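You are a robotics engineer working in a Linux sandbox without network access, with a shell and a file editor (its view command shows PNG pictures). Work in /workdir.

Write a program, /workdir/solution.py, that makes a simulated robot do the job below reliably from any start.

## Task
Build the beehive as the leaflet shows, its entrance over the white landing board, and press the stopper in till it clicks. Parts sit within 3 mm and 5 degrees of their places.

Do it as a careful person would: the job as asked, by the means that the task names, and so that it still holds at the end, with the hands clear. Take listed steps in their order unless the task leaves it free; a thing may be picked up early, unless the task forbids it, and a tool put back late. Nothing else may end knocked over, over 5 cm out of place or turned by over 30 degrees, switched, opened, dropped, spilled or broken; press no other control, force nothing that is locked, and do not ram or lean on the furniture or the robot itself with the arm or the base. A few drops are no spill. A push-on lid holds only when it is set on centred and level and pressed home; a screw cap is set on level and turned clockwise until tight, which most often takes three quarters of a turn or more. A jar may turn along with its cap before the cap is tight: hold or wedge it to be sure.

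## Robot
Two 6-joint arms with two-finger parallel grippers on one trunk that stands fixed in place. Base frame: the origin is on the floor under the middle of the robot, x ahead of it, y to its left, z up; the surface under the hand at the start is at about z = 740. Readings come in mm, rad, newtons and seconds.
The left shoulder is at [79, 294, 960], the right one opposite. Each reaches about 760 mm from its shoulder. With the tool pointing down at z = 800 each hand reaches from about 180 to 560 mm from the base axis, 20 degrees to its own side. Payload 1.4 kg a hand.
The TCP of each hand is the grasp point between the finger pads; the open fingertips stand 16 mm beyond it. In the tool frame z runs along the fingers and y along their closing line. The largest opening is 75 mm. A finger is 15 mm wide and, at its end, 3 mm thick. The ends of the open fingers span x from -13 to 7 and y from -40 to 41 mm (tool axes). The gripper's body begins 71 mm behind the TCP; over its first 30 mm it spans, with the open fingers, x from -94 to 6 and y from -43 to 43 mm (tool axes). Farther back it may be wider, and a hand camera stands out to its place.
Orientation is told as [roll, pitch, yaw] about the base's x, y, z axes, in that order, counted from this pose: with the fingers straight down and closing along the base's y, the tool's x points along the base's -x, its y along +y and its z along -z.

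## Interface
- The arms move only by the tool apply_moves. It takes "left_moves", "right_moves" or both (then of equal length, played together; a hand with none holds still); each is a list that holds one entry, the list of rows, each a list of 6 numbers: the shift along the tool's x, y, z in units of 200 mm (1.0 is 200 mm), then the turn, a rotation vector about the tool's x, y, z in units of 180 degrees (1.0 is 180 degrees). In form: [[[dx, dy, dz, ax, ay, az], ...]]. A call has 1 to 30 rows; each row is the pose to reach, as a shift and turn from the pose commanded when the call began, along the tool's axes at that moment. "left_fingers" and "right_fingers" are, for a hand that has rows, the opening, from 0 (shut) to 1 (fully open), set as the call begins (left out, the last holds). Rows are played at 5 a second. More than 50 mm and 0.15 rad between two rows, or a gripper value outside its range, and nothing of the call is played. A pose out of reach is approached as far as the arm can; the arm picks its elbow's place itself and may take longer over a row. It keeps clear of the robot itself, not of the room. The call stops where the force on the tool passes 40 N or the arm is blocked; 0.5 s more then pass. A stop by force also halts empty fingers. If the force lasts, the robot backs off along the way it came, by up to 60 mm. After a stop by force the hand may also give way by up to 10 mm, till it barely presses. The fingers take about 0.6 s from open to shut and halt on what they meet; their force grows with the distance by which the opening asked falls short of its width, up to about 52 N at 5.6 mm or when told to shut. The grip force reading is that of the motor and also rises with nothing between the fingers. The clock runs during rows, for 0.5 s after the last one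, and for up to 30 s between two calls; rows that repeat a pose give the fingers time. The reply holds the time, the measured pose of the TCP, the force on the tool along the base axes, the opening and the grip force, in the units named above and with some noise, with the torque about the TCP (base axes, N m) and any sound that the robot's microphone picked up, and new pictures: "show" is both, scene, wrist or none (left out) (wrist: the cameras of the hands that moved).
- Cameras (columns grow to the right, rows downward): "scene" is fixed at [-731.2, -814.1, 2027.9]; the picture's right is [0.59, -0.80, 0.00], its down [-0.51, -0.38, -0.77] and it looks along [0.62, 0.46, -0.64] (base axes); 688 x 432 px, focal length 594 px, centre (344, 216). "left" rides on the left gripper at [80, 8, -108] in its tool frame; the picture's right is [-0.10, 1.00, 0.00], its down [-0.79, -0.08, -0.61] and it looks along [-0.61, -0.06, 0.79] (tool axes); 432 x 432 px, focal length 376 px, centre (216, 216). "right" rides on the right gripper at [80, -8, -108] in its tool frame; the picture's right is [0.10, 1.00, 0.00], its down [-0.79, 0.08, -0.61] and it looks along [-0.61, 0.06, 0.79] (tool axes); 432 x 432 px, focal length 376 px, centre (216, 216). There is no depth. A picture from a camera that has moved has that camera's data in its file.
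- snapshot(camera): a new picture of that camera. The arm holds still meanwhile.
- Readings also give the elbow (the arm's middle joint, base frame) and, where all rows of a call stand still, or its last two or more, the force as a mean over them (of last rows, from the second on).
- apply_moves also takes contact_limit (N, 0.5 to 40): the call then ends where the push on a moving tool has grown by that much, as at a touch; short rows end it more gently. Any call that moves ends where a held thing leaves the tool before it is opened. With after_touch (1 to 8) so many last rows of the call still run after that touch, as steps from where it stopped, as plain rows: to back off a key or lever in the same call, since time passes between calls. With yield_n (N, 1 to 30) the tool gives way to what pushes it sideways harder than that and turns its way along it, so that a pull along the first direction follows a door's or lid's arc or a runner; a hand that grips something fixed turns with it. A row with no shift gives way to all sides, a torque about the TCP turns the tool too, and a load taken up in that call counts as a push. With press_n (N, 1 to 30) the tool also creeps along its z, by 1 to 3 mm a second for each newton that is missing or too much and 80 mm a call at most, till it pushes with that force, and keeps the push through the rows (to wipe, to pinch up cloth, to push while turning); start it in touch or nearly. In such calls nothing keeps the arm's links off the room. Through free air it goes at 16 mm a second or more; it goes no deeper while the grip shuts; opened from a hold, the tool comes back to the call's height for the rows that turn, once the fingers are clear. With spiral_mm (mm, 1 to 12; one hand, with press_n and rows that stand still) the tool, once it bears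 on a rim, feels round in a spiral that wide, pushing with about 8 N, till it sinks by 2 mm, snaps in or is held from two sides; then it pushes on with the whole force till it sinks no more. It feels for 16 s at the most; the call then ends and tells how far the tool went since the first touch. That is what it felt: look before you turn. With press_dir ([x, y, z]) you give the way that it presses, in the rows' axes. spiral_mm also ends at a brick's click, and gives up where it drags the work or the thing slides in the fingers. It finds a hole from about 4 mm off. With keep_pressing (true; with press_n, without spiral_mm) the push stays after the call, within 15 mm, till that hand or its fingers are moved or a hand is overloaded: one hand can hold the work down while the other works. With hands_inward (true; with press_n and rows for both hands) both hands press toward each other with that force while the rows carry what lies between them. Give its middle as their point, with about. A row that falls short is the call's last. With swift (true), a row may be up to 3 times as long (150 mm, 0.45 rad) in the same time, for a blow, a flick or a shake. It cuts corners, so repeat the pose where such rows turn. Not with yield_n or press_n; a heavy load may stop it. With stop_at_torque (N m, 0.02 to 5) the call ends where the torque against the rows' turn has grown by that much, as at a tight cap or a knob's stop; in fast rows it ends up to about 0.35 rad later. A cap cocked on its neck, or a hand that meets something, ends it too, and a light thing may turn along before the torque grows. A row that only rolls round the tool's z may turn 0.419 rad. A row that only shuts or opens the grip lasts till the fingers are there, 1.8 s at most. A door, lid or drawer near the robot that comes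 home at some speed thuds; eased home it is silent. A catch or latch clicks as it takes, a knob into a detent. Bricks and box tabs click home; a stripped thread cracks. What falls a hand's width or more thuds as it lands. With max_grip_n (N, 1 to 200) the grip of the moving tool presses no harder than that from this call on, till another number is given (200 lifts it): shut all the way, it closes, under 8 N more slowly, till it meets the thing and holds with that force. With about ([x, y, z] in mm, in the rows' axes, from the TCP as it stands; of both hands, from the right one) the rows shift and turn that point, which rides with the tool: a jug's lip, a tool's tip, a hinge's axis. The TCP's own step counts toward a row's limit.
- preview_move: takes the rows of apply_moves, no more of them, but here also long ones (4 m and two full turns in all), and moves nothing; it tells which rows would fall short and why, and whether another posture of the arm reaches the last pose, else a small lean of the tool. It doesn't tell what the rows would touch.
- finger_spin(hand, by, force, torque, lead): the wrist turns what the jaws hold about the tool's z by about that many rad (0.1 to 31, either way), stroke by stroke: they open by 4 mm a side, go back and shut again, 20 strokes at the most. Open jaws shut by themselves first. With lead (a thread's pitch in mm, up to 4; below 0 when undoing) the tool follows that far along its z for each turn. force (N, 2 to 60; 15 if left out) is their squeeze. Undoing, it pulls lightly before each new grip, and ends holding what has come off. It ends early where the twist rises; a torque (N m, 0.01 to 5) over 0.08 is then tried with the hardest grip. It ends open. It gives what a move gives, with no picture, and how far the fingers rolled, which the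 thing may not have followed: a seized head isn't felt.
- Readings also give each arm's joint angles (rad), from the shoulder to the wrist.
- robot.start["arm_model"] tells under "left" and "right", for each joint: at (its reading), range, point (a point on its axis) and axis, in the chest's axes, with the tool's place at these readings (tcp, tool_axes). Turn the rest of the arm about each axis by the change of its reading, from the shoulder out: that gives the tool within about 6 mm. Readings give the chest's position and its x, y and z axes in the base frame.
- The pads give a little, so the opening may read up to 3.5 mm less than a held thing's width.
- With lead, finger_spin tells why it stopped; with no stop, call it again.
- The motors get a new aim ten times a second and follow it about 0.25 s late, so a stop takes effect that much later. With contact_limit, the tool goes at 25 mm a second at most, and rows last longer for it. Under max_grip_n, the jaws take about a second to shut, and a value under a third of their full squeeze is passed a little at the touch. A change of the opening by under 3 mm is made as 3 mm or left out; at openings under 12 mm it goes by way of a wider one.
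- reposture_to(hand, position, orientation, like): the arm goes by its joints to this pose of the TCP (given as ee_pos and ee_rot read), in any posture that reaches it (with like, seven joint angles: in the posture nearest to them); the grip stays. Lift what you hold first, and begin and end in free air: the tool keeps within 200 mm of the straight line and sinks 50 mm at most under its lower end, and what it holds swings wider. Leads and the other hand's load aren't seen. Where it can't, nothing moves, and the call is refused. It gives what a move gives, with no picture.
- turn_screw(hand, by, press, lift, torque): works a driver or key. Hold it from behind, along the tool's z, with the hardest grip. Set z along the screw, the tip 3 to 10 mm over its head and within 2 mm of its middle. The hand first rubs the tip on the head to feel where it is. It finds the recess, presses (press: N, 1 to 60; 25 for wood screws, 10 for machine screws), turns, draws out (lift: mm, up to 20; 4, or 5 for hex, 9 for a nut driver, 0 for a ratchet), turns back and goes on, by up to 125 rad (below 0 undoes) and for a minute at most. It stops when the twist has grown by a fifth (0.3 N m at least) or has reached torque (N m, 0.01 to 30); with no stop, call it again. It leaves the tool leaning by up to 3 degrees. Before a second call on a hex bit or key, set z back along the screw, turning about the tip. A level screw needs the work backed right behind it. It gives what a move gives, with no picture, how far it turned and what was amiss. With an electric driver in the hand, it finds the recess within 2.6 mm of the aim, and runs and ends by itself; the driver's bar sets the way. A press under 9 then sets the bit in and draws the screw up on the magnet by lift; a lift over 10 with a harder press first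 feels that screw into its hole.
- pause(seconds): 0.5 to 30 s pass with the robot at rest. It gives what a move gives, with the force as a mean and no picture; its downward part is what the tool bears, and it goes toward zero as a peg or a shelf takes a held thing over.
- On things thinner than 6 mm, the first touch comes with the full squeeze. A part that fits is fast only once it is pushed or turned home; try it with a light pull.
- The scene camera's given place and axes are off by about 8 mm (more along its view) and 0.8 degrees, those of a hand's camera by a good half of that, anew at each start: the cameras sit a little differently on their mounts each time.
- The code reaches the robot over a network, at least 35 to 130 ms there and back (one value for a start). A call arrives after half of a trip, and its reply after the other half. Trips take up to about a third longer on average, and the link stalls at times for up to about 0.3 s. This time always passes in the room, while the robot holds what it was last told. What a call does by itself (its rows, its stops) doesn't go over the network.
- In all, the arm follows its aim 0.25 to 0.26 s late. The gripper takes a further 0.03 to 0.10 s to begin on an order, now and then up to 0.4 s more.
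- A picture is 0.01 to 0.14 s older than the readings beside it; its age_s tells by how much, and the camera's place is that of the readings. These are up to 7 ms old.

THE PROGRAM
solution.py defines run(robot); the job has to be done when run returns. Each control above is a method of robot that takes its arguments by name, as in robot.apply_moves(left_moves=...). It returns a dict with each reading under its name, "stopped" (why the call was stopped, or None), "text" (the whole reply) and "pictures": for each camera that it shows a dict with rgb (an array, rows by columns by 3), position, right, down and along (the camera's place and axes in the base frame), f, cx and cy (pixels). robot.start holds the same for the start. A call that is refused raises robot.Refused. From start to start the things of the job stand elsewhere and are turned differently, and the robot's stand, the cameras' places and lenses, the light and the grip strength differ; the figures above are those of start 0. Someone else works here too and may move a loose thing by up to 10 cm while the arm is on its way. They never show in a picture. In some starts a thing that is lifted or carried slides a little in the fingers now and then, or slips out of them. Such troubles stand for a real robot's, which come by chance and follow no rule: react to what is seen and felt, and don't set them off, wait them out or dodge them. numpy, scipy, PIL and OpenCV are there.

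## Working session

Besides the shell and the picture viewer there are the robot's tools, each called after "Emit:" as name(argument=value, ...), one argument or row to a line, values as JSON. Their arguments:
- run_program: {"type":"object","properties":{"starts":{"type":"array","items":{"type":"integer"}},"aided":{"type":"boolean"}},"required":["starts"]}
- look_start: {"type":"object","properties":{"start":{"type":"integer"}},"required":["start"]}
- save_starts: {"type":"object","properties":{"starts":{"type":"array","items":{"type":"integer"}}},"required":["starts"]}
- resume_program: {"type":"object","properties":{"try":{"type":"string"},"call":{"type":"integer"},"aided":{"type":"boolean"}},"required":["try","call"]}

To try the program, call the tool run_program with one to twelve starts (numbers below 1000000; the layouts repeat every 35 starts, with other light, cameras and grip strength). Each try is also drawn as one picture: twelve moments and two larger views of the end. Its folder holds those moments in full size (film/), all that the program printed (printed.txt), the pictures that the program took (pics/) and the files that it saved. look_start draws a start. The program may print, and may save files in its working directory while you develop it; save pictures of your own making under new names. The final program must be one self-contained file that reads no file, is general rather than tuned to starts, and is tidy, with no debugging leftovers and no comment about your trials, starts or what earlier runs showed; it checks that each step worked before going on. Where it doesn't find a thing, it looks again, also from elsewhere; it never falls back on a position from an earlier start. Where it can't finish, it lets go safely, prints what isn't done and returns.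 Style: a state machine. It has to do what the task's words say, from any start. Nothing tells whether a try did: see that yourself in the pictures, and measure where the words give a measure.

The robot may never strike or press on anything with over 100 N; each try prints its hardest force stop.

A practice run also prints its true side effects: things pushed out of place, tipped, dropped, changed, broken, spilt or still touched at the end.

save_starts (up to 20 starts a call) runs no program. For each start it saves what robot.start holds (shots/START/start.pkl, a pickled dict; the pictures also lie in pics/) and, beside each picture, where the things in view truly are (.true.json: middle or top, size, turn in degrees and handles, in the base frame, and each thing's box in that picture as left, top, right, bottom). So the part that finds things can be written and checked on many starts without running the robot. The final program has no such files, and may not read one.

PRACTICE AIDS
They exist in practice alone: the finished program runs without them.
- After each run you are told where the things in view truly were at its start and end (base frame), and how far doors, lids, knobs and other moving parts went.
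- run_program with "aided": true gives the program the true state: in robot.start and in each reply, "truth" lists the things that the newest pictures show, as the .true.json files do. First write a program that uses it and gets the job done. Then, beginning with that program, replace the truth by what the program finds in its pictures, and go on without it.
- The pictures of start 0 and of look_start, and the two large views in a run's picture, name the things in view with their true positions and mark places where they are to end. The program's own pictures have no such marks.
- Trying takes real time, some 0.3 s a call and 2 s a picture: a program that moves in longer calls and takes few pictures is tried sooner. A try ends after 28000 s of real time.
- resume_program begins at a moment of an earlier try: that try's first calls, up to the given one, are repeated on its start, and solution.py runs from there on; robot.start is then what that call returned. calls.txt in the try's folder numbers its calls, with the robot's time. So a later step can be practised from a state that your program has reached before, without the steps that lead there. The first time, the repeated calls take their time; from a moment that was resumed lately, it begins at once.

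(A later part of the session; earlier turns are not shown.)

```bash
cd /workdir; cat dev/src/g_planner.py
```

```text
# ---------------------------------------------------------------- planning

TILTS = rad(np.array([-24, -16, -8, 0, 7, 14, 18, 22, 28, 35, 42, 48, 54]))
HOVER = 55.0
OPEN_GAP, RELEASE_GAP = 18.0, 9.0
TRAVEL_ROOM = 28.0
LEG_COST = 3.0
PULLS = (100, 70, 40)
# How high the hive stands by the time that its last parts are due.
LATE_HEIGHTS = {CUP: 168, ROOF: 168, STOPPER: 200}
# Paths to try: how far each rises, how far it draws in on the way, and how it swerves in polar terms.
DETOURS = (list(itertools.product((-400, 0, 25, 50, 80, 120, 160, 210, 260), (0, 70, 140, -70), [np.zeros(6)]))
           + list(itertools.product((50, 160), [0], np.kron([[1], [-1]], np.diag([0.15, 50, 50, 0.4, 0.4, 0.7])))))
LOOKOUTS = np.array(sorted([(reach * np.cos(angle), reach * np.sin(angle), rise) for reach in (50, 100, 150, 200, 250)
                            for angle in rad(np.arange(0, 360, 30)) for rise in (15, -45, -100)], key=norm))
STAGING_SPOTS = np.array([(x, y, TABLE) for x in range(230, 610, 25) for y in range(-400, 620, 25)], float)


@dataclass
class Grips:
    """Ways to hold a part: the tool's poses in its frame, its widths there, and what speaks against each."""
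    poses: np.ndarray
    widths: np.ndarray
    penalties: np.ndarray


def grips_at(holds):
    """The grips at some holds, with the fingers in every tilt."""
    grips = []
    for (place, bearing, width, penalty), tilt in itertools.product(holds, TILTS):
        ahead = PAD[Z] * np.sin(tilt) - PAD[X] * np.cos(tilt)
        drop = 16 * np.cos(tilt) + max(7 * np.sin(tilt), -5 * np.sin(tilt))
        grips.append((shift(place) @ turn(Z, bearing) @ tool_pose([-ahead, 0, drop], 0, tilt), width,
                      penalty + (tilt / rad(28)) ** 2))
    return Grips(*map(np.array, zip(*grips)))


def grips_round(kind):
    """The grips from all round the middle of a part that has toppled."""
    poses = [shift(kind.core) @ tool_pose(np.zeros(3), np.pi / 2, tilt) @ shift([0, 0, -11])
             for tilt in rad(np.arange(0, 360, 6))]
    return Grips(np.array(poses), np.full(len(poses), kind.holds[0][2]), np.zeros(len(poses)))


def upward(tool):
    """The way in which open fingers come free of what they stand round."""
    return unit(np.cross(np.cross(tool[..., :3, Y], AXES[Z]), tool[..., :3, Y]))


@dataclass
class Leg:
    """One carry of a part: to its seat, or else to a free place on the table."""
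    arm: Arm
    grip: np.ndarray        # the tool's pose in the part's frame
    width: float            # the part's width between the fingers
    base: Thing             # the part that takes it, or WORLD
    place: np.ndarray       # its pose in that frame
    choice: tuple           # the numbers of the arm and of the grip

    def goal(self):
        return self.place if self.base is WORLD else self.base.pose @ self.place

    def way(self, kind):
        """The direction in which a part enters its place."""
        return -AXES[Z] if self.base is WORLD else self.goal()[:3, :3] @ kind.entry


class Planner:
    """Chooses arms, grips, viewpoints and paths that keep clear of everything known."""

    def __init__(self, scene):
        self.scene = scene

    def obstacles(self, but=None):
        return [(TRUNK, np.eye(4))] + [(thing.shape, thing.pose) for thing in self.scene.things
                                       if thing is not but and thing.pose[Z, 3] > 0]

    def clearance(self, arm, joints, opening, obstacles, load=None):
        """The free room round an arm, its hand and its load in each of many postures."""
        frames = chain(arm.parent.pose, joints)
        hand = hand_points(min(opening, FULL_OPENING))
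        # The robot keeps clear of itself by its own readings.
        as_read = carry(chain(arm.root, arm.to_motors(joints))[-1], hand[:, :3])
        own = TRUNK.distance(as_read.reshape(-1, 3)).reshape(as_read.shape[:2]).min(1) - 9
        if load is not None:
            hand = np.vstack([hand, np.pad(carry(load.local, load.shape.points[::2]), ((0, 0), (0, 1)))])
        centres, radii = arm_spheres(frames)
        points = np.concatenate([centres[:, 3:], carry(frames[-1], hand[:, :3])], 1)
        radii = np.r_[radii[3:], hand[:, 3]]
        room = np.minimum(points[..., Z] - TABLE, 100 + radii)
        for shape, pose in obstacles:
            corners = carry(pose, cuboid(*shape.bounds()))
            near = np.all((points > corners.min(0) - 80) & (points < corners.max(0) + 80), axis=-1)
            if near.any():
                room[near] = np.minimum(room[near], shape.distance(carry(inv(pose), points[near])))
        return np.minimum((room - radii).min(1), own)

    def strain(self, arm, tools, opening, obstacles):
        """The cost of tool poses for an arm. The first axis runs along each one's way out."""
        joints = arm.solve(tools)
        margin = arm.margin(joints).min(0)
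        fits = margin > 0.06
        room = np.full(margin.shape, -np.inf)
        if fits.any():
            room[fits] = self.clearance(arm, joints[:, fits].reshape(-1, 6), opening,
                                        obstacles).reshape(len(tools), -1).min(0)
        eyes = (tools[0] @ arm.camera.local)[:, :3, 3]
        blind = TRUNK.distance(0.65 * eyes + 0.35 * tools[0, :, :3, 3]) < 12
        cost = (2 * np.maximum(1 - margin / 0.3, 0) ** 2 + 0.05 * joints[0, :, 5] ** 2 + 0.3 * joints[0, :, 4] ** 2
                + 1.5 * blind + np.where(room > 0, np.maximum(3.5 - room, 0) / 4, 6 - room))
        return np.where(room > -2.5, cost, np.inf)

    def site(self, thing, pose, spins, grips, gap, way_in=None, foreseen=()):
        """For each arm and grip, the cost of having a part at a pose, and the best of its spins there."""
        tools = pose @ spins[:, None] @ grips.poses
        ways = [height * upward(tools) for height in (0, HOVER / 2, HOVER)]
        ways += [] if way_in is None else [ways[0] + way_in, ways[0] + way_in + (0, 0, 30)]
        ways, slant = shift(np.array(ways)) @ tools, abs(tools[..., Z, Y])
        usable = (tools[..., Z, Z] < -0.55) & (slant < slant.min() + 0.3)
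        obstacles = self.obstacles(thing) + [(thing.shape, pose), *foreseen]
        costs = np.full((2,) + usable.shape, np.inf)
        for (hand, arm), width in itertools.product(enumerate(self.scene.arms), set(grips.widths)):
            these = usable & (grips.widths == width)
            if these.any():
                costs[hand][these] = self.strain(arm, ways[:, these], width + gap, obstacles)
        costs += grips.penalties / 2 + 10 * slant ** 2
        return costs.min(1), spins[costs.argmin(1)]

    def staging_poses(self, thing, stances, count):
        """Poses on the table, well apart from one another, where a part could be put down."""
        room = np.min([shape.distance(carry(inv(pose), STAGING_SPOTS + (0, 0, 12)))
                       for shape, pose in self.obstacles(thing)], axis=0) - thing.shape.radius()
        room -= 30 * (norm(STAGING_SPOTS - self.scene.floor.pose[:3, 3], axis=1) < 150 + thing.shape.radius())
        room = np.minimum(room, 18 + 2 * (self.scene.inland(STAGING_SPOTS) - 0.7 * thing.shape.radius()))
        merit = np.where(room > 18, np.minimum(room, 60) - abs(STAGING_SPOTS[:, Y]) / 4, -np.inf)
        merit[np.argmin(norm(STAGING_SPOTS - thing.pose[:3, 3], axis=1) - 3 * np.minimum(room, 20))] += 200
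        merit[room.argmax()] = max(merit[room.argmax()], -200)
        spots = []
        while len(spots) < count and np.isfinite(merit.max()):
            spots.append(STAGING_SPOTS[merit.argmax()])
            merit[norm(STAGING_SPOTS - spots[-1], axis=1) < 60] = -np.inf
        yaws = np.arange(0, 2 * np.pi / max(thing.kind.turns, 1), rad(30))
        return [shift(spot) @ turn(Z, yaw) @ thing.kind.stance(stance) for spot in spots for stance in stances
                for yaw in (yaws if thing.kind.turns or stance else yaws[:1])]

    def first_leg(self, thing, base, seat, tried):
        """The first carry on the cheapest way of a part to its seat, or None if there is no way."""
        kind, goal, toppled = thing.kind, base.pose @ seat, thing.toppled()
        grips, spins = grips_round(kind) if toppled else grips_at(kind.holds), thing.spins()
        way_in = -(kind.depth + 8) * goal[:3, :3] @ kind.entry
        sites = [self.site(thing, thing.pose, spins, grips, OPEN_GAP),
                 self.site(thing, goal, spins, grips, RELEASE_GAP, way_in)]
        for hand, grip in tried:
            apart = np.arange(len(grips.poses)) - grip
            sites[0][0][hand] += 0.5 + 1.2 * np.exp(-(apart / 3) ** 2)
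            sites[0][0][hand, (apart == 0) & (tried.count((hand, grip)) > 3)] = np.inf
        if np.isinf(sites[0][0]).all():
            return None
        places, rest = [thing.pose, seat], [np.inf, np.inf if toppled else 0.0]
        if (sites[0][0] + sites[1][0]).min() + rest[1] > LEG_COST + 0.5:
            for place in self.staging_poses(thing, kind.rests + kind.leans if toppled else (0,), 4 if toppled else 11):
                turned = lean(place) > 0.01 and not kind.turns
                sites.append(self.site(thing, place, spins[::12] if turned else spins, grips, OPEN_GAP))
                places.append(place)
                rest.append(LEG_COST + 10 * lean(place) if toppled and lean(place) < 0.5 else np.inf)
        sites[1][0][:] *= 1.5
        costs, rest = np.array([cost for cost, _ in sites]), np.array(rest)
        legs = np.array([(cost + costs).min((1, 2)) for cost in costs]) + LEG_COST
        for _ in range(2):
            rest = np.minimum(rest, (legs + rest).min(1))
        stop = 1 + int((legs[0] + rest)[1:].argmin())
        DEBUG and print('  plan cost %.1f' % (legs[0, stop] + rest[stop]), end=' ')
        if not np.isfinite(legs[0, stop] + rest[stop]):
            return None
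        return self.leg(grips, sites[0], sites[stop], base if stop == 1 else WORLD, places[stop])

    def leg(self, grips, start, end, base, place):
        """The carry from one site to another with the arm and grip that suit both best."""
        hand, grip = np.unravel_index((start[0] + end[0]).argmin(), start[0].shape)
        here, there = start[1][hand, grip], end[1][hand, grip]
        return Leg(self.scene.arms[hand], here @ grips.poses[grip], grips.widths[grip], base,
                   place @ there @ inv(here), (hand, grip))

    def clearing(self, thing):
        """A carry that takes a part from where the grown hive would shut it in, or None if there is no need."""
        grips, spins = grips_at(thing.kind.holds), thing.spins()
        hive = [(Shape().box((-72, -72, 0), (72, 72, LATE_HEIGHTS[thing.kind])), self.scene.floor.pose)]
        now, later = (self.site(thing, thing.pose, spins, grips, OPEN_GAP, foreseen=more) for more in ((), hive))
        if later[0].min() <= now[0].min() + LEG_COST:
            return None
        choices = [(self.site(thing, place, spins, grips, OPEN_GAP, foreseen=hive), place)
                   for place in self.staging_poses(thing, (0,), 11)]
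        site, place = min(choices, key=lambda choice: (now[0] + choice[0][0]).min() + choice[0][0].min())
        return self.leg(grips, now, site, WORLD, place) if np.isfinite(now[0] + site[0]).any() else None

    def allows(self, leg):
        """Whether the held part can reach the leg's goal as it now lies in the fingers."""
        arm, part = leg.arm, leg.arm.load
        backs = np.outer([0, -part.kind.depth - 4], leg.way(part.kind))
        joints = arm.solve(shift(backs) @ leg.goal() @ inv(part.local))
        room = self.clearance(arm, joints, arm.opening, self.obstacles(part))
        DEBUG and print('  allows margin %.2f room %.1f' % (arm.margin(joints).min(), room.min()))
        return arm.margin(joints).min() > 0.025 and room.min() > -5

    @staticmethod
    def rise_to_see(arm, tool):
        """How far a loaded hand has to rise from a pose for its camera to see the load past the trunk."""
        for rise in range(0, 40, 4):
            pose = lift(rise) @ tool
            points = carry(pose @ arm.load.local, arm.load.shape.points)
            if TRUNK.hides((pose @ arm.camera.local)[:3, 3], points, -2).mean() < 0.15:
                break
        return rise

    def parking(self, leg, tried):
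        """A leg that puts the held part down wherever it can as it now lies in the fingers."""
        part, hand = leg.arm.load, self.scene.arms.index(leg.arm)
        grips = Grips(inv(part.local)[None], np.array([leg.width]), np.zeros(1))
        choices = []
        for place in self.staging_poses(part, part.kind.rests, 12):
            costs, spins = self.site(part, place, part.spins(), grips, OPEN_GAP)
            cost = (min(costs[hand, 0], 50) + norm(place[:2, 3] - part.pose[:2, 3]) / 300 + 3 * lean(place)
                    + sum(norm(place[:3, 3] - other) < 30 for other in tried))
            choices.append((cost, place @ spins[hand, 0]))
        return Leg(leg.arm, grips.poses[0], leg.width, WORLD, min(choices, key=lambda choice: choice[0])[1], leg.choice)

    def pusher(self, spot, way, force):
        """An arm and the pose in which its shut fingertips touch a spot, fit to push it one way."""
        tools = np.array([tool_pose(spot, bearing, tilt) @ shift(-SHUT_TIP)
                          for tilt in TILTS for bearing in rad(np.arange(0, 360, 15))])
        reach = ((carry(tools, cuboid((-5, -2, 16), (7, 2, 16))) - spot) @ way).max(1)
        tools = shift(-reach[:, None] * way) @ tools
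        ways = shift(np.array([-4 * way, -15 * way, -15 * way + (0, 0, 30)]))
        choices = []
        for arm in self.scene.arms:
            for tool, cost in zip(tools, self.strain(arm, ways[:, None] @ tools, 0, self.obstacles())):
                give = arm.give(arm.solve(tool), force * way)
                choices.append((cost + 6 * norm(give) + 3 * lean(tool @ DOWN) ** 2, arm, tool))
        cost, arm, tool = min(choices, key=lambda choice: choice[0])
        return (arm, tool) if np.isfinite(cost) else (None, None)

    def puller(self, thing):
        """An arm and the first and last pose of a pull, with its shut fingertips behind a part's first wall."""
        points, obstacles = carry(thing.pose, thing.shape.points), self.obstacles(thing)
        middle = np.r_[points[:, :2].mean(0), carry(thing.pose, np.vstack(thing.shape.hulls))[:, Z].max() - 2]
        arm = min(self.scene.arms, key=lambda arm: norm(arm.root[:3, 3] - middle))
        bearing = np.arctan2(*(middle - arm.root[:3, 3])[1::-1])
        outward = turn(Z, bearing)[:3, X]
        ray = middle + np.outer(np.arange(-110, 110), outward)
        inside = thing.shape.distance(carry(inv(thing.pose), ray)) < 0
        walls, choices = ray[:-1][inside[:-1] & ~inside[1:]], [(np.inf, None)]
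        tilts, rolls = (grid.ravel() for grid in np.meshgrid(rad(np.arange(0, 76, 2)), rad([0, -45, 45, -85, 85])))
        # The steeper the fingers stand, the deeper they can reach down behind the wall.
        dips = np.outer(np.cos(tilts) ** 4, 7 * outward - 9 * AXES[Z])
        for wall, beyond, length, aside in itertools.product(walls[:1], (4, 0, -4, -8, -12), PULLS, rad([0, -25, 25])):
            pull = -length * turn(Z, bearing + aside)[:3, X]
            swept = np.vstack([points + pull / 2, points + 1.15 * pull])
            if min(shape.distance(carry(inv(pose), swept)).min() for shape, pose in obstacles) > 10:
                ways = np.array([tool_pose(wall + beyond * outward + dips + share * (pull - (0, 0, 3)), bearing,
                                           tilts * (1 - share * length / 250)) @ turn(Z, rolls) @ shift(-SHUT_TIP)
                                 for share in (0, 0.5, 1)])
                costs = self.strain(arm, np.vstack([ways, lift(30) @ ways]), 0, obstacles) + 4 * ways[0, :, Z, Z]
                choices.append((costs.min() + abs(aside) - length / 15 - beyond / 3, ways[::2, costs.argmin()]))
        cost, tools = min(choices, key=lambda choice: choice[0])
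        DEBUG and tools is not None and print('  puller cost %.1f tilt %.0f' % (cost, np.degrees(lean(tools[0] @ DOWN))), arm.solve(tools[0]) * 57.3, (tools @ shift(SHUT_TIP))[:, :3, 3] - middle)
        return (arm, tools) if np.isfinite(cost) else (None, None)

    def path(self, arm, goal, opening):
        """Joint angles from where an arm stands to a goal (up, across and down), and whether that way is free."""
        ends = to_polar(np.array([arm.joints, goal]))
        obstacles, best = self.obstacles(arm.load), (-np.inf, None, False)
        for rise, pull, swerve in DETOURS:
            if best[2] and swerve.any():
                break
            high = ends.copy()
            high[:, 2] = np.maximum(ends[:, 2], min(ends[:, 2].max() + rise, 330))
            reach = np.sqrt(np.maximum(512 ** 2 - high[:, 2] ** 2, 0))
            high[:, 1] = np.where(high[:, 2] > ends[:, 2], np.minimum(ends[:, 1], reach), ends[:, 1])
            corners = np.array([ends[0], high[0], high.mean(0) - (0, pull, 0, 0, 0, 0), high[1], ends[1]])
            corners[1:-1] += swerve
            lengths = norm(np.diff(corners, axis=0) * (450, 1, 1, 250, 250, 120), axis=1) + 1e-6
            along = np.linspace(0, lengths.sum(), int(lengths.sum() / 14) + 3)
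            polar = np.array([np.interp(along, np.r_[0, np.cumsum(lengths)], column) for column in corners.T]).T
            joints = arm.within_limits(from_polar(polar))
            room = self.clearance(arm, joints, opening, obstacles, arm.load)
            needed = np.minimum(np.minimum(room[0] + np.maximum(0.4 * along - 10, -1),
                                           room[-1] + np.maximum(0.4 * along[::-1] - 10, -1)), TRAVEL_ROOM)
            merit = np.minimum(room - needed, 0).min() - 0.002 * lengths.sum()
            if merit > best[0]:
                best = (merit, joints, np.all(room > np.minimum(needed, 0) - 2))
                DEBUG and setattr(self, 'room', room.min())
            if np.all(room >= needed):
                break
        DEBUG and best[0] < -5 and self.room < 10 and print('  tight path %.1f room %.1f' % (best[0], self.room), best[2])
        return best[1:]

    def viewpoint(self, target, distance, merit=None, tried=()):
        """An arm and its joint angles that bring a place into the free upper part of its picture."""
        choices = []
        for arm in self.scene.arms:
            ahead = carry(arm.camera.local, distance * unit(np.array([[0, -0.2, 1]])))[0]
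            tools = np.array([tool_pose(target, bearing, tilt) @ shift(-ahead) for tilt in rad([-20, -5, 10, 25, 40])
                              for bearing in rad(np.arange(0, 360, 15))])
            joints = arm.solve(tools)
            tools, joints = tools[arm.margin(joints) > 0.08], joints[arm.margin(joints) > 0.08]
            rooms = self.clearance(arm, joints, FULL_OPENING, self.obstacles()) if len(joints) else []
            for tool, posture, room in zip(tools, joints, rooms):
                eye = (tool @ arm.camera.local)[:3, 3]
                hidden = sum(shape.hides(carry(inv(pose), eye[None])[0], carry(inv(pose), target[None]), -5)[0]
                             for shape, pose in self.obstacles() if shape.distance(carry(inv(pose), target[None])) > 8)
                cost = (0.3 * norm(posture - arm.joints) + lean(tool @ DOWN) + max(25 - room, 0) / 5 + 3 * hidden
                        + sum(2 * np.exp(-norm(eye - other) / 60) for other in tried) - (merit(eye) if merit else 0))
                if room > 8:
                    choices.append((cost, arm, posture))
        return min(choices, key=lambda choice: choice[0])[1:] if choices else (None, None)

    def lookout(self, view, tool):
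        """The pose nearest to a given one from which a loaded hand's camera sees enough of the hive."""
        arm, load = view.arm, view.arm.load
        tools = shift(LOOKOUTS) @ tool
        joints = arm.solve(tools)
        free = (arm.margin(joints) > 0.08) & (self.clearance(arm, joints, arm.opening, self.obstacles(load), load) > 14)
        for pose in [tool, *tools[free]]:
            back = inv(pose @ arm.camera.local)
            placed = [(thing.shape, back @ thing.pose) for thing in self.scene.large if thing.seated]
            others = [(load.shape, back @ pose @ load.local), (TRUNK, back)]
            for k, (shape, seen) in enumerate(placed):
                points = view.outline(shape, seen, others + placed[:k] + placed[k + 1:])[0]
                if len(points) > 30 and (len(points) / len(view.outline(shape, seen)[0])
                                         > 0.04 + least_share(carry(seen, points)[:, Z].mean(), True)):
                    return pose
        return tool
```

```bash
cd /workdir; cat dev/src/h_task.py
```

```text
# ---------------------------------------------------------------- the job

# Where each hand looks over the table: x, y, z, bearing, tilt in degrees. The first is its place of rest.
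SURVEY = {
    "left": ((215, 520, 985, 0.2, 0), (320, 540, 1005, 0.15, 8), (370, 340, 1005, 0, 8),
             (235, 340, 985, 0, -3), (235, 110, 985, -0.1, -3), (350, 110, 1005, -0.1, 8)),
    "right": ((225, -430, 985, 0, -2), (370, -430, 1005, 0, 8), (370, -250, 1005, 0, 8),
              (235, -250, 985, 0, -3), (225, -80, 985, 0.15, -2), (330, -70, 1005, 0.1, 8)),
}
# Offsets of the tries to find a seat's mouth: along the camera's view, where it is least sure, and across.
FEELS = np.array([(0, 0), (0, 0), (-1.7, 0), (1.7, 0), (0, 1.5), (0, -1.5), (-3.2, 0), (3.2, 0)])
PRESS_FORCES = {SPOUT: (4.5,), STOPPER: (14, 20, 25, 30, 35, 39, 43)}
TOW_FORCE = 0.8
SETTLING = np.array([1, 1, 1.5, 0.02, 0.02, 0.02])
SEAT_PLAY = np.array([0.6, 0.6, 0.15, 0.002, 0.002, 0.007])


class State(enum.Enum):
    SURVEY = "survey"
    CLEAR = "clear"
    CHOOSE = "choose"
    FIND = "find"
    EXAMINE = "examine"
    TOW = "tow"
    APPROACH = "approach"
    GRASP = "grasp"
    CARRY = "carry"
    ALIGN = "align"
    INSERT = "insert"
    PARK = "park"
    RELEASE = "release"
    CHECK = "check"
    PRESS = "press"
    SQUARE = "square"
    LOST = "lost"
    FINISH = "finish"


# How often one step may come to these states. The hands are empty in all of them.
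PATIENCE = {State.FIND: 5, State.EXAMINE: 10, State.TOW: 6, State.APPROACH: 14, State.PRESS: 5, State.SQUARE: 5}


class Builder:
    """The state machine. Each state is a method that returns the next one."""

    def __init__(self, robot):
        self.scene = Scene(robot)
        self.belief, self.planner = self.scene.belief, Planner(self.scene)
        self.part = self.leg = self.view = None
        self.late_parts = [thing for thing in self.scene.things if thing.kind in LATE_HEIGHTS]
        self.begin_step()

    def run(self, state=State.SURVEY):
        while state is not None:
            DEBUG and TRACE(self, state)
            self.visits[state] += 1
            if self.visits[state] > PATIENCE.get(state, np.inf):
                state = State.FINISH
            state = getattr(self, state.value)()

    def begin_step(self):
        self.visits, self.strays = collections.Counter(), []
        self.grips_tried, self.eyes_tried, self.places_tried = [], [], []

    def steps_left(self):
        return ASSEMBLY[len(self.scene.hive()) - 1:]

    def seat(self):
        """The part that takes the next one, and the pose of that one in its frame."""
        _, taker, place = self.steps_left()[0]
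        return next(thing for thing in self.scene.hive() if thing.kind is taker), shift(place)

    # ---- moves

    @staticmethod
    def post(arm, number):
        *place, bearing, tilt = SURVEY[arm.side][number]
        return solve_joints(arm.root, tool_pose(place, bearing, rad(tilt))) + arm.errors[0]

    def retire(self, arm):
        """Take an arm to its place of rest."""
        for _ in range(3):
            if norm(arm.joints - self.post(arm, 0)) > 0.2:
                arm.follow(self.planner.path(arm, self.post(arm, 0), arm.opening)[0])
                arm.rest()

    def travel(self, arm, joints, opening=None, show=False):
        """Take an arm anywhere, with the other one out of the way. Tells whether it got there."""
        joints = arm.within_limits(joints)
        self.retire(self.scene.other(arm))
        for _ in range(2):
            path, free = self.planner.path(arm, joints, max(arm.opening, opening or 0))
            if not free:
                break
            arm.follow(path, 0.7 if arm.load else 1.0, opening=opening, show=show)
            if arm.load and not self.holding():
                break
            if norm(arm.joints - joints) < 0.12:
                return True
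        return False

    @staticmethod
    def line(arm, tool, count=12):
        """Joint angles along the straight way from where the tool is to a pose."""
        step = as_step(inv(arm.pose) @ tool)
        tools = np.array([arm.pose @ as_pose(share * step) for share in np.linspace(0, 1, count + 1)[1:]])
        return arm.within_limits(arm.solve(tools))

    def reach(self, arm, tool, tolerance=np.inf):
        """Go straight to a pose close by and come to rest there."""
        path = self.line(arm, tool)
        arm.follow(path, 0.35)
        for _ in range(3):
            arm.settle(path[-1], show=True)
            if norm(arm.pose[:3, 3] - tool[:3, 3]) < tolerance:
                break

    def withdraw(self, arm):
        """Draw the fingers up and away, and look at what they leave."""
        arm.follow(self.line(arm, shift(HOVER * upward(arm.pose)) @ arm.pose), 0.35, show=True)
        return self.look(arm)

    def look(self, arm):
        """Study the arm's newest picture. Gives what it tells of the part in hand or in question."""
        if arm.side not in arm.reply["pictures"]:
            arm.play([arm.aim], show=True)
        if arm.side not in arm.reply["pictures"]:
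            return Verdict.HIDDEN
        self.view = self.scene.observe(arm, [self.part, self.scene.top()])
        return self.view.verdicts[self.part]

    def look_at(self, distance, merit=None):
        """Look at where the part is, or was, from a side not yet tried."""
        target = self.part.shape.middle(self.part.pose)
        arm, joints = self.planner.viewpoint(target, distance, merit, self.eyes_tried)
        if arm is None:
            return Verdict.HIDDEN
        self.eyes_tried.append((chain(arm.parent.pose, joints)[-1] @ arm.camera.local)[:3, 3])
        return self.look(arm) if self.travel(arm, joints, FULL_OPENING, show=True) else Verdict.HIDDEN

    def holding(self):
        return abs(self.leg.arm.opening - self.leg.width + 1) < 5

    def depth(self):
        """How far the part has to travel into the place that it is bound for."""
        return 0 if self.leg.base is WORLD else self.part.kind.depth

    def misplacement(self, goal):
        """The part's shift and turn from a pose, leaving out a turn that makes no difference."""
        gap = inv(goal) @ self.part.pose
        turns = self.part.kind.turns
        spare = np.round(heading(gap) * turns / (2 * np.pi)) * 2 * np.pi / turns if turns else heading(gap)
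        return as_step(gap @ turn(Z, -spare))

    def shortfall(self):
        """How far the part still has to go into its seat."""
        return -self.misplacement(self.leg.goal())[:3] @ self.part.kind.entry

    def tool_for(self, back):
        """The tool's pose that holds the part so far back from its goal."""
        return shift(-back * self.leg.way(self.part.kind)) @ self.leg.goal() @ inv(self.part.local)

    def ease(self, back, force, aside=np.zeros(3), hold=6, **options):
        """Take the part to so far back from its goal with rocking joints, and then push it on."""
        arm, tool = self.leg.arm, shift(aside) @ self.tool_for(back)
        path = self.line(arm, tool, 3 + int(norm(tool[:3, 3] - arm.pose[:3, 3]) / 3))
        pushes = np.r_[np.zeros(len(path)), np.minimum(np.arange(1, hold + 4) / hold, 1)]
        arm.sway(np.vstack([path, [path[-1]] * (hold + 3)]), [1.7] * (len(path) + hold) + [1.3, 0.8, 0],
                 np.outer(pushes, force * self.leg.way(self.part.kind)), **options)

    # ---- states

    def survey(self):
        """Look over the whole table with both hands."""
        views = []
        for arm in self.scene.arms[::-1]:
            for number, post in enumerate(SURVEY[arm.side]):
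                self.travel(arm, self.post(arm, number), FULL_OPENING if post[-1] > 5 else 0, show=True)
                if arm.side in arm.reply["pictures"]:
                    views.append(View(arm))
        present = [(arm.motors, arm.sense) for arm in self.scene.arms]
        self.scene.digest_survey(views)
        for arm, (motors, arm.sense) in zip(self.scene.arms, present):
            arm.arrive(motors)
        return State.CHOOSE

    def clear(self):
        """While the hive is low, move aside a part that it would shut in later."""
        self.part = self.late_parts[-1]
        if not (self.part.known or self.visits[State.FIND]):
            return State.FIND
        possible = self.part.known and self.scene.floor.known and self.visits[State.APPROACH] < 4
        self.leg = self.planner.clearing(self.part) if possible else None
        DEBUG and self.leg and print('  clearing', self.leg.arm.side, 'to', self.leg.place[:2, 3])
        if self.leg is not None:
            return State.APPROACH
        self.late_parts.pop()
        self.begin_step()
        return State.CHOOSE

    def choose(self):
        """Pick the next part and plan how to carry it."""
        if self.late_parts:
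            return State.CLEAR
        if not self.steps_left():
            return State.FINISH
        parts = [thing for thing in self.scene.things if thing.kind is self.steps_left()[0][0] and not thing.seated]
        for self.part in (self.scene.top(), max(parts, key=lambda thing: (thing.known, thing is self.part))):
            if not self.part.known:
                return State.FIND
            if not self.part.facing_known():
                return State.EXAMINE
        base, seat = self.seat()
        error = self.misplacement(base.pose @ seat)
        hanging = self.part.kind is SPOUT and norm(error[:3]) < 16 and norm(error[3:]) < 0.6
        if hanging and self.leg and self.leg.base is base:
            self.belief.rehang(self.part, base)
            return State.PRESS
        self.leg = self.planner.first_leg(self.part, base, seat, self.grips_tried)
        if self.leg is None:
            return State.TOW
        DEBUG and print(self.leg.arm.side, 'tilt %.0f' % np.degrees(TILTS[self.leg.choice[1] % len(TILTS)]), 'hold', self.leg.choice[1] // len(TILTS), 'to', 'seat' if self.leg.base else self.leg.place[:2, 3])
        return State.APPROACH

    def find(self):
        """Look round where the part last was, then over the whole table."""
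        part, attempt = self.part, self.visits[State.FIND]
        for distance in (300, 330, 250) if part.pose[Z, 3] > 0 else ():
            if self.look_at(distance) is Verdict.SEEN:
                self.eyes_tried = []
                return State.CHOOSE
        for arm in sorted(self.scene.arms, key=lambda arm: (arm.hand > 0) == (part in self.scene.small)):
            for number in range(len(SURVEY[arm.side])):
                aside = np.array([0.15, 0, 0, 0, 0, 0]) * (-1) ** attempt
                self.travel(arm, self.post(arm, number) + aside, FULL_OPENING * (attempt % 2), show=True)
                if self.look(arm) is Verdict.SEEN:
                    return State.CHOOSE
        part.fallen = not part.seated
        return State.CHOOSE

    def examine(self):
        """Look at a part from where its pegs and its ends show."""
        def ends_on(eye):
            return 3 * abs(unit(carry(inv(self.part.pose), eye[None])[0])[Y])

        self.look_at(260, ends_on)
        return State.CHOOSE

    def tow(self):
        """Draw a part that no grip reaches nearer, with the shut fingertips bearing lightly behind it."""
        part = self.part
        for _ in range(2):
            before, (arm, tools) = part.pose, self.planner.puller(part)
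            if arm is None or not self.travel(arm, arm.solve(lift(30) @ tools[0]), 0, show=True):
                part.known = False
                return State.FIND
            if self.look(arm) is not Verdict.SEEN or norm((part.pose - before)[:3, 3]) > 30:
                return State.CHOOSE
        DEBUG and print('  seen', (part.pose - before)[:3, 3])
        self.reach(arm, lift(8) @ shift((part.pose - before)[:3, 3]) @ tools[0])
        if self.look(arm) is not Verdict.GONE and norm((part.pose - before)[:3, 3]) < 12:
            first, last = shift((part.pose - before)[:3, 3]) @ tools
            for tool in (first, last):
                path = self.line(arm, tool)
                arm.follow(path + arm.give(path[-1], -TOW_FORCE * AXES[Z]), 0.15)
            path = self.line(arm, last @ shift([0, 0, -25]))
            arm.sway(path, [1.5] * len(path))
            self.belief.restart(part, shift((last - first)[:3, 3] * (1, 1, 0)) @ part.pose, ON_TABLE)
            part.fallen = part.kind.core is not None
        self.withdraw(arm)
        return State.CHOOSE

    def approach(self):
        """Bring the open fingers round the part, making sure at each stop that it is still there."""
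        arm, part, grip = self.leg.arm, self.part, self.leg.grip
        before, up, confirmed = part.pose, upward(part.pose @ grip), False
        clear = min(((carry(before, part.shape.points) - (before @ grip)[:3, 3]) @ up).max() + 24, HOVER)
        if not self.travel(arm, arm.solve(shift(HOVER * up) @ before @ grip), self.leg.width + OPEN_GAP, show=True):
            self.grips_tried.append(self.leg.choice)
            return State.CHOOSE
        for height in (clear, 0):
            verdict = self.look(arm)
            moved = as_step(inv(before) @ part.pose)
            DEBUG and print('  seen', verdict.name, moved * D6)
            if not part.known or norm(moved[:3]) > 12 or part.kind.turns and abs(moved[5]) > 0.2:
                return State.CHOOSE
            confirmed = verdict is Verdict.SEEN or confirmed and verdict is Verdict.HIDDEN
            if not (height or confirmed):
                self.grips_tried.append(self.leg.choice)
                part.known = False
                return State.FIND
            if not part.kind.turns:
                self.belief.reframe(part, turn(Z, -moved[5]))
            self.reach(arm, shift(height * up) @ part.pose @ grip, np.inf if height else 2.2)
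        return State.GRASP

    def grasp(self):
        """Shut the fingers, lift the part and see how it lies in them."""
        arm, part, grip = self.leg.arm, self.part, self.leg.grip
        self.look(arm)
        between = part.known and norm((part.pose @ grip)[:3, 3] - arm.pose[:3, 3]) < 6
        DEBUG and print('  off grip', self.view.verdicts[part].name, as_step(inv(part.pose @ grip) @ arm.pose) * D6)
        if between:
            arm.set_fingers(0)
        if not (between and self.holding()):
            self.grips_tried.append(self.leg.choice)
            arm.set_fingers(self.leg.width + OPEN_GAP)
            self.scene.unsettle(part)
            self.withdraw(arm)
            return State.CHOOSE
        self.scene.take(arm, part, grip)
        DEBUG and setattr(self, 'local', part.local)
        overhang = 5 - TRUNK.distance(carry(lift(35) @ part.pose, part.shape.points)).min()
        if overhang > 0:
            arm.follow(self.line(arm, shift([overhang, 0, 2]) @ arm.pose), 0.2)
        arm.follow(self.line(arm, lift(35) @ arm.pose), 0.3, show=True)
        if not self.holding():
            return State.LOST
        verdict, self.strays = self.look(arm), []
        DEBUG and print('  in hand', verdict.name, arm.opening, as_step(part.local @ inv(self.local)) * D6)
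        return State.PARK if verdict is Verdict.AMISS and self.visits[State.PARK] < 2 else State.CARRY

    def carry(self):
        """Take the part over its goal, by way of a place from which to see that the hive is still there."""
        arm, scene, goal = self.leg.arm, self.scene, self.leg.goal()
        hover = lift(30) @ self.tool_for(self.depth() + 8)
        if self.leg.base is WORLD:
            if not self.travel(arm, arm.solve(hover)) and self.holding():
                if self.visits[State.PARK] < 8:
                    return State.PARK
                arm.follow(self.planner.path(arm, arm.solve(hover), arm.opening)[0], 0.3)
            return State.ALIGN if self.holding() else State.LOST
        lookout = self.planner.lookout(self.view, hover)
        arrived = self.travel(arm, arm.solve(lookout), show=True)
        if not self.holding():
            return State.LOST
        self.look(arm)
        verdicts = [self.view.verdicts.get(thing) for thing in scene.large if thing.seated]
        DEBUG and print('  carried', arrived, (lookout - hover)[:3, 3], self.view.verdicts[self.part].name, [v.name[0] for v in verdicts], as_step(inv(goal) @ self.leg.goal()) * D6)
        if Verdict.SEEN not in verdicts and set(verdicts) != {Verdict.HIDDEN} and self.visits[State.PARK] < 2:
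            scene.top().known = False
        if not (arrived and scene.top().known and scene.top().facing_known() and self.planner.allows(self.leg)):
            return State.PARK
        if norm(self.leg.goal()[:3, 3] - goal[:3, 3]) > 15 and self.visits[State.CARRY] < 20:
            return State.CARRY
        if lookout is not hover:
            arrived = self.travel(arm, arm.solve(lift(30) @ self.tool_for(self.depth() + 8)))
        if not self.holding():
            return State.LOST
        return State.ALIGN if arrived else State.PARK

    def align(self):
        """Hold the part just short of its seat, and measure it and the hive in one picture."""
        arm, kind, back = self.leg.arm, self.part.kind, self.depth() + (6 if self.leg.base is WORLD else 4)
        rise = self.planner.rise_to_see(arm, self.tool_for(back))
        arm.follow(self.line(arm, lift(rise) @ self.tool_for(back)), 0.3)
        for _ in range(4):
            arm.settle(arm.within_limits(arm.solve(lift(rise) @ self.tool_for(back))), show=True)
            if not self.holding():
                return State.LOST
            self.look(arm)
            error = self.misplacement(lift(rise) @ self.leg.goal())
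            DEBUG and print('  align', rise or '', self.view.verdicts[self.part].name[0], self.leg.base and self.view.verdicts[self.leg.base].name[0], error * D6, '+-', np.sqrt(np.diag(self.belief.doubt(self.leg.base, self.part)))[:3], TRUTH(self))
            if self.leg.base is WORLD:
                return State.INSERT
            if not self.scene.top().known:
                return State.PARK
            if norm(np.cross(error[:3], kind.entry)) < 2.5 and norm(error[3:]) < 0.02:
                break
            if norm(error[:3]) > back + 8 or norm(error[3:]) > 0.08:
                arm.follow(self.line(arm, lift(rise + 12) @ self.tool_for(back + 4)), 0.3)
        if rise:
            arm.follow(self.line(arm, self.tool_for(back)), 0.2)
            arm.settle(arm.solve(self.tool_for(back)))
        return State.INSERT if self.planner.allows(self.leg) else State.PARK

    def insert(self):
        """Feel for the seat's mouth with a light push; once the part is in it, take it home."""
        arm, kind = self.leg.arm, self.part.kind
        if self.leg.base is WORLD:
            self.ease(-1, 2 + 10 * kind.mass, hold=2)
            return State.RELEASE
        force, way = 4.0 if kind.entry[Z] else 2.0, self.leg.way(kind)
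        across = unit(np.cross(way, arm.pose[:3, 3] - arm.camera.pose[:3, 3]))
        sideways = np.array([np.cross(across, way), across])
        # The push makes the soft arm stray from its aim, much the same way each time.
        aim = FEELS[len(self.strays)] - sum(self.strays) / (len(self.strays) + 0.3)
        if self.shortfall() > kind.depth / 2:
            self.ease(kind.depth - 3, force, aim @ sideways)
        self.strays.append(np.clip(sideways @ (self.part.pose - self.leg.goal())[:3, 3] - aim, -4, 4))
        DEBUG and print('  mouth', self.misplacement(self.leg.goal()) * D6, TRUTH(self))
        if self.holding() and self.shortfall() < kind.depth - 3:
            for force in (force + 10 * kind.mass,) if kind.entry[Z] else (3, 4, 5):
                self.ease(0 if kind.entry[Z] else -2, force, hold=3, show=True)
                self.look(arm)
                DEBUG and print('  home', self.misplacement(self.leg.goal()) * D6, TRUTH(self))
                if not self.holding() or self.shortfall() < 1:
                    break
            if self.holding() and self.shortfall() < (3 if kind.back is None else kind.depth / 2):
                return State.RELEASE
        if not self.holding():
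            return State.LOST
        verdict = self.view.verdicts.get(self.leg.base)
        if len(self.strays) < (2 if verdict is Verdict.AMISS else len(FEELS)):
            return State.ALIGN
        self.leg.base.known = verdict is Verdict.SEEN
        return State.PARK

    def park(self):
        """Put the held part down on the table, to take it anew."""
        arm = self.leg.arm
        if self.shortfall() < self.depth() + 6 and norm(self.misplacement(self.leg.goal())[:3]) < 30:
            arm.follow(self.line(arm, shift(-self.depth() * self.leg.way(self.part.kind)) @ arm.pose), 0.3)
        self.grips_tried.append(self.leg.choice)
        self.leg = self.planner.parking(self.leg, self.places_tried)
        self.places_tried.append(self.leg.place[:3, 3])
        return State.CARRY

    def release(self):
        """Let go of the part without dragging it."""
        arm, part = self.leg.arm, self.part
        self.belief.rehang(part, self.leg.base)
        arm.load = None
        arm.arrive(arm.motors)
        arm.sway([arm.joints] * 4, [1.2, 1.0, 0.6, 0])
        arm.set_fingers(self.leg.width + RELEASE_GAP)
        if self.leg.base is WORLD:
            gap = part.pose @ inv(self.leg.place)
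            pose = turn(Z, heading(gap)) @ self.leg.place
            pose[:2, 3] = part.pose[:2, 3]
            self.belief.restart(part, pose, ON_TABLE / [5, 5, 1, 1, 1, 3])
            part.fallen = lean(pose) > 0.01
            part.known = not part.fallen
        else:
            self.belief.loosen(part, SETTLING)
        self.withdraw(arm)
        return State.CHOOSE if self.leg.base is WORLD else State.CHECK

    def check(self):
        """Measure the released part against its seat."""
        part, kind, leg = self.part, self.part.kind, self.leg
        verdicts, outward = [self.view.verdicts.get(part)], unit(1.5 * AXES[Z] - leg.way(kind))
        while len(verdicts) < 4 and Verdict.SEEN not in verdicts:
            verdicts.append(self.look_at(220, lambda eye: 8 * unit(eye - part.pose[:3, 3]) @ outward))
        error = self.misplacement(leg.goal())
        DEBUG and print('  check', [v.name[0] for v in verdicts], error * D6, TRUTH(self))
        if Verdict.SEEN not in verdicts and Verdict.GONE in verdicts:
            return State.LOST
        aside = norm(np.cross(error[:3], kind.entry))
        if kind.back is None:
            if self.shortfall() > 3.5 or aside > 4 or norm(error[3:]) * part.shape.radius() > 5:
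                self.belief.rehang(part, WORLD)
                part.fallen = True
                return State.CHOOSE
            self.belief.absorb(leg.base, part, part.local @ inv(as_pose(error)), np.diag(SEAT_PLAY ** -2), np.zeros(6))
        elif self.shortfall() > kind.depth - 3 or aside > 6:
            return State.LOST
        elif kind is STOPPER:
            if not any(arm.clicked for arm in self.scene.arms):
                return State.PRESS
        elif self.shortfall() > 2:
            return State.PRESS
        elif (self.visits[State.PRESS] > self.visits[State.SQUARE]
              or max(self.shortfall() / 1.1, abs(error[4]) / 0.06) > 1 + 0.4 * self.visits[State.SQUARE]):
            return State.SQUARE
        print(f"{leg.arm.reply['clock']:.0f} s: the {kind.name} is in its place.")
        part.seated, part.fallen = True, False
        self.begin_step()
        for arm in self.scene.arms:
            arm.clicked = False
        return State.CHOOSE

    def press(self):
        """Push the part home with the shut fingertips; the stopper harder and harder, till it clicks."""
        part, way = self.part, self.leg.way(self.part.kind)

        def spot():
            return carry(part.pose, np.array([part.kind.back]))[0]

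        arm, tool = self.planner.pusher(spot(), way, max(PRESS_FORCES[part.kind]))
        if arm is None:
            return State.CHECK
        DEBUG and print('  pusher', arm.side, 'tilt %.0f' % np.degrees(lean(tool @ DOWN)))
        touch = shift(-spot()) @ tool
        if not self.travel(arm, arm.solve(shift(spot() - 15 * way + (0, 0, 30)) @ touch), 0, show=True):
            return State.CHECK
        self.look(arm)
        self.reach(arm, shift(spot() - 12 * way) @ touch)
        self.look(arm)
        self.reach(arm, shift(spot() - 3 * way) @ touch, 1.5)
        joints, pushed = arm.solve(shift(spot() + self.shortfall() * way) @ touch), 0
        for force in PRESS_FORCES[part.kind]:
            whole = arm.sway([joints] * 7, [1.0] * 6 + [0], np.outer(np.r_[np.linspace(pushed, force, 6), force], way))
            pushed = force * whole
            DEBUG and print('  press', force, as_step(inv(shift(spot()) @ touch) @ arm.pose) * D6, arm.reply[arm.side + '_ft_force'])
            if arm.clicked or not whole:
                break
        arm.sway([joints] * 8, [0] * 8, np.outer(np.linspace(pushed, 0, 8), way))
        arm.follow(self.line(arm, shift(spot() - 12 * way) @ touch), 0.3)
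        self.belief.loosen(part, SETTLING)
        self.withdraw(arm)
        return State.CHECK

    def square(self):
        """Take the spout again where it hangs, which turns it square, to push it on. It binds if it is pulled."""
        arm, leg = self.leg.arm, self.leg

        def tool(height):
            pose = shift(-(self.shortfall() + 1) * leg.way(SPOUT)) @ leg.goal() @ leg.grip
            return shift(height * upward(pose)) @ pose

        if not self.travel(arm, arm.solve(tool(HOVER)), leg.width + OPEN_GAP, show=True):
            return State.CHECK
        for height in (25, 0):
            self.look(arm)
            self.reach(arm, tool(height), np.inf if height else 1.5)
        arm.set_fingers(0)
        if not self.holding():
            return State.LOST
        self.scene.take(arm, self.part, leg.grip)
        self.strays = []
        return State.INSERT

    def lost(self):
        """The part has left the fingers or its seat: it has to be found again."""
        part, arm = self.part, self.leg.arm
        middle = part.shape.middle(part.pose)
        tops = [thing.pose[Z, 3] + top for thing in self.scene.large for top in thing.shape.boxes[:, 1, Z]
                if thing is not part and norm(thing.pose[:2, 3] - middle[:2]) < 110]
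        landing = max([top for top in tops if top < middle[Z]] + [TABLE])
        self.belief.restart(part, shift([*middle[:2], landing]), ON_TABLE)
        arm.load, part.known, part.fallen = None, False, True
        arm.arrive(arm.motors)
        arm.set_fingers(self.leg.width + OPEN_GAP)
        self.withdraw(arm)
        return State.CHOOSE

    def finish(self):
        """Take the hands clear, and tell what is left undone."""
        for arm in self.scene.arms:
            self.retire(arm)
        for kind, _, _ in self.steps_left():
            print(f"Not done: the {kind.name} is not in its place.")
        return None


def run(robot):
    Builder(robot).run()
```

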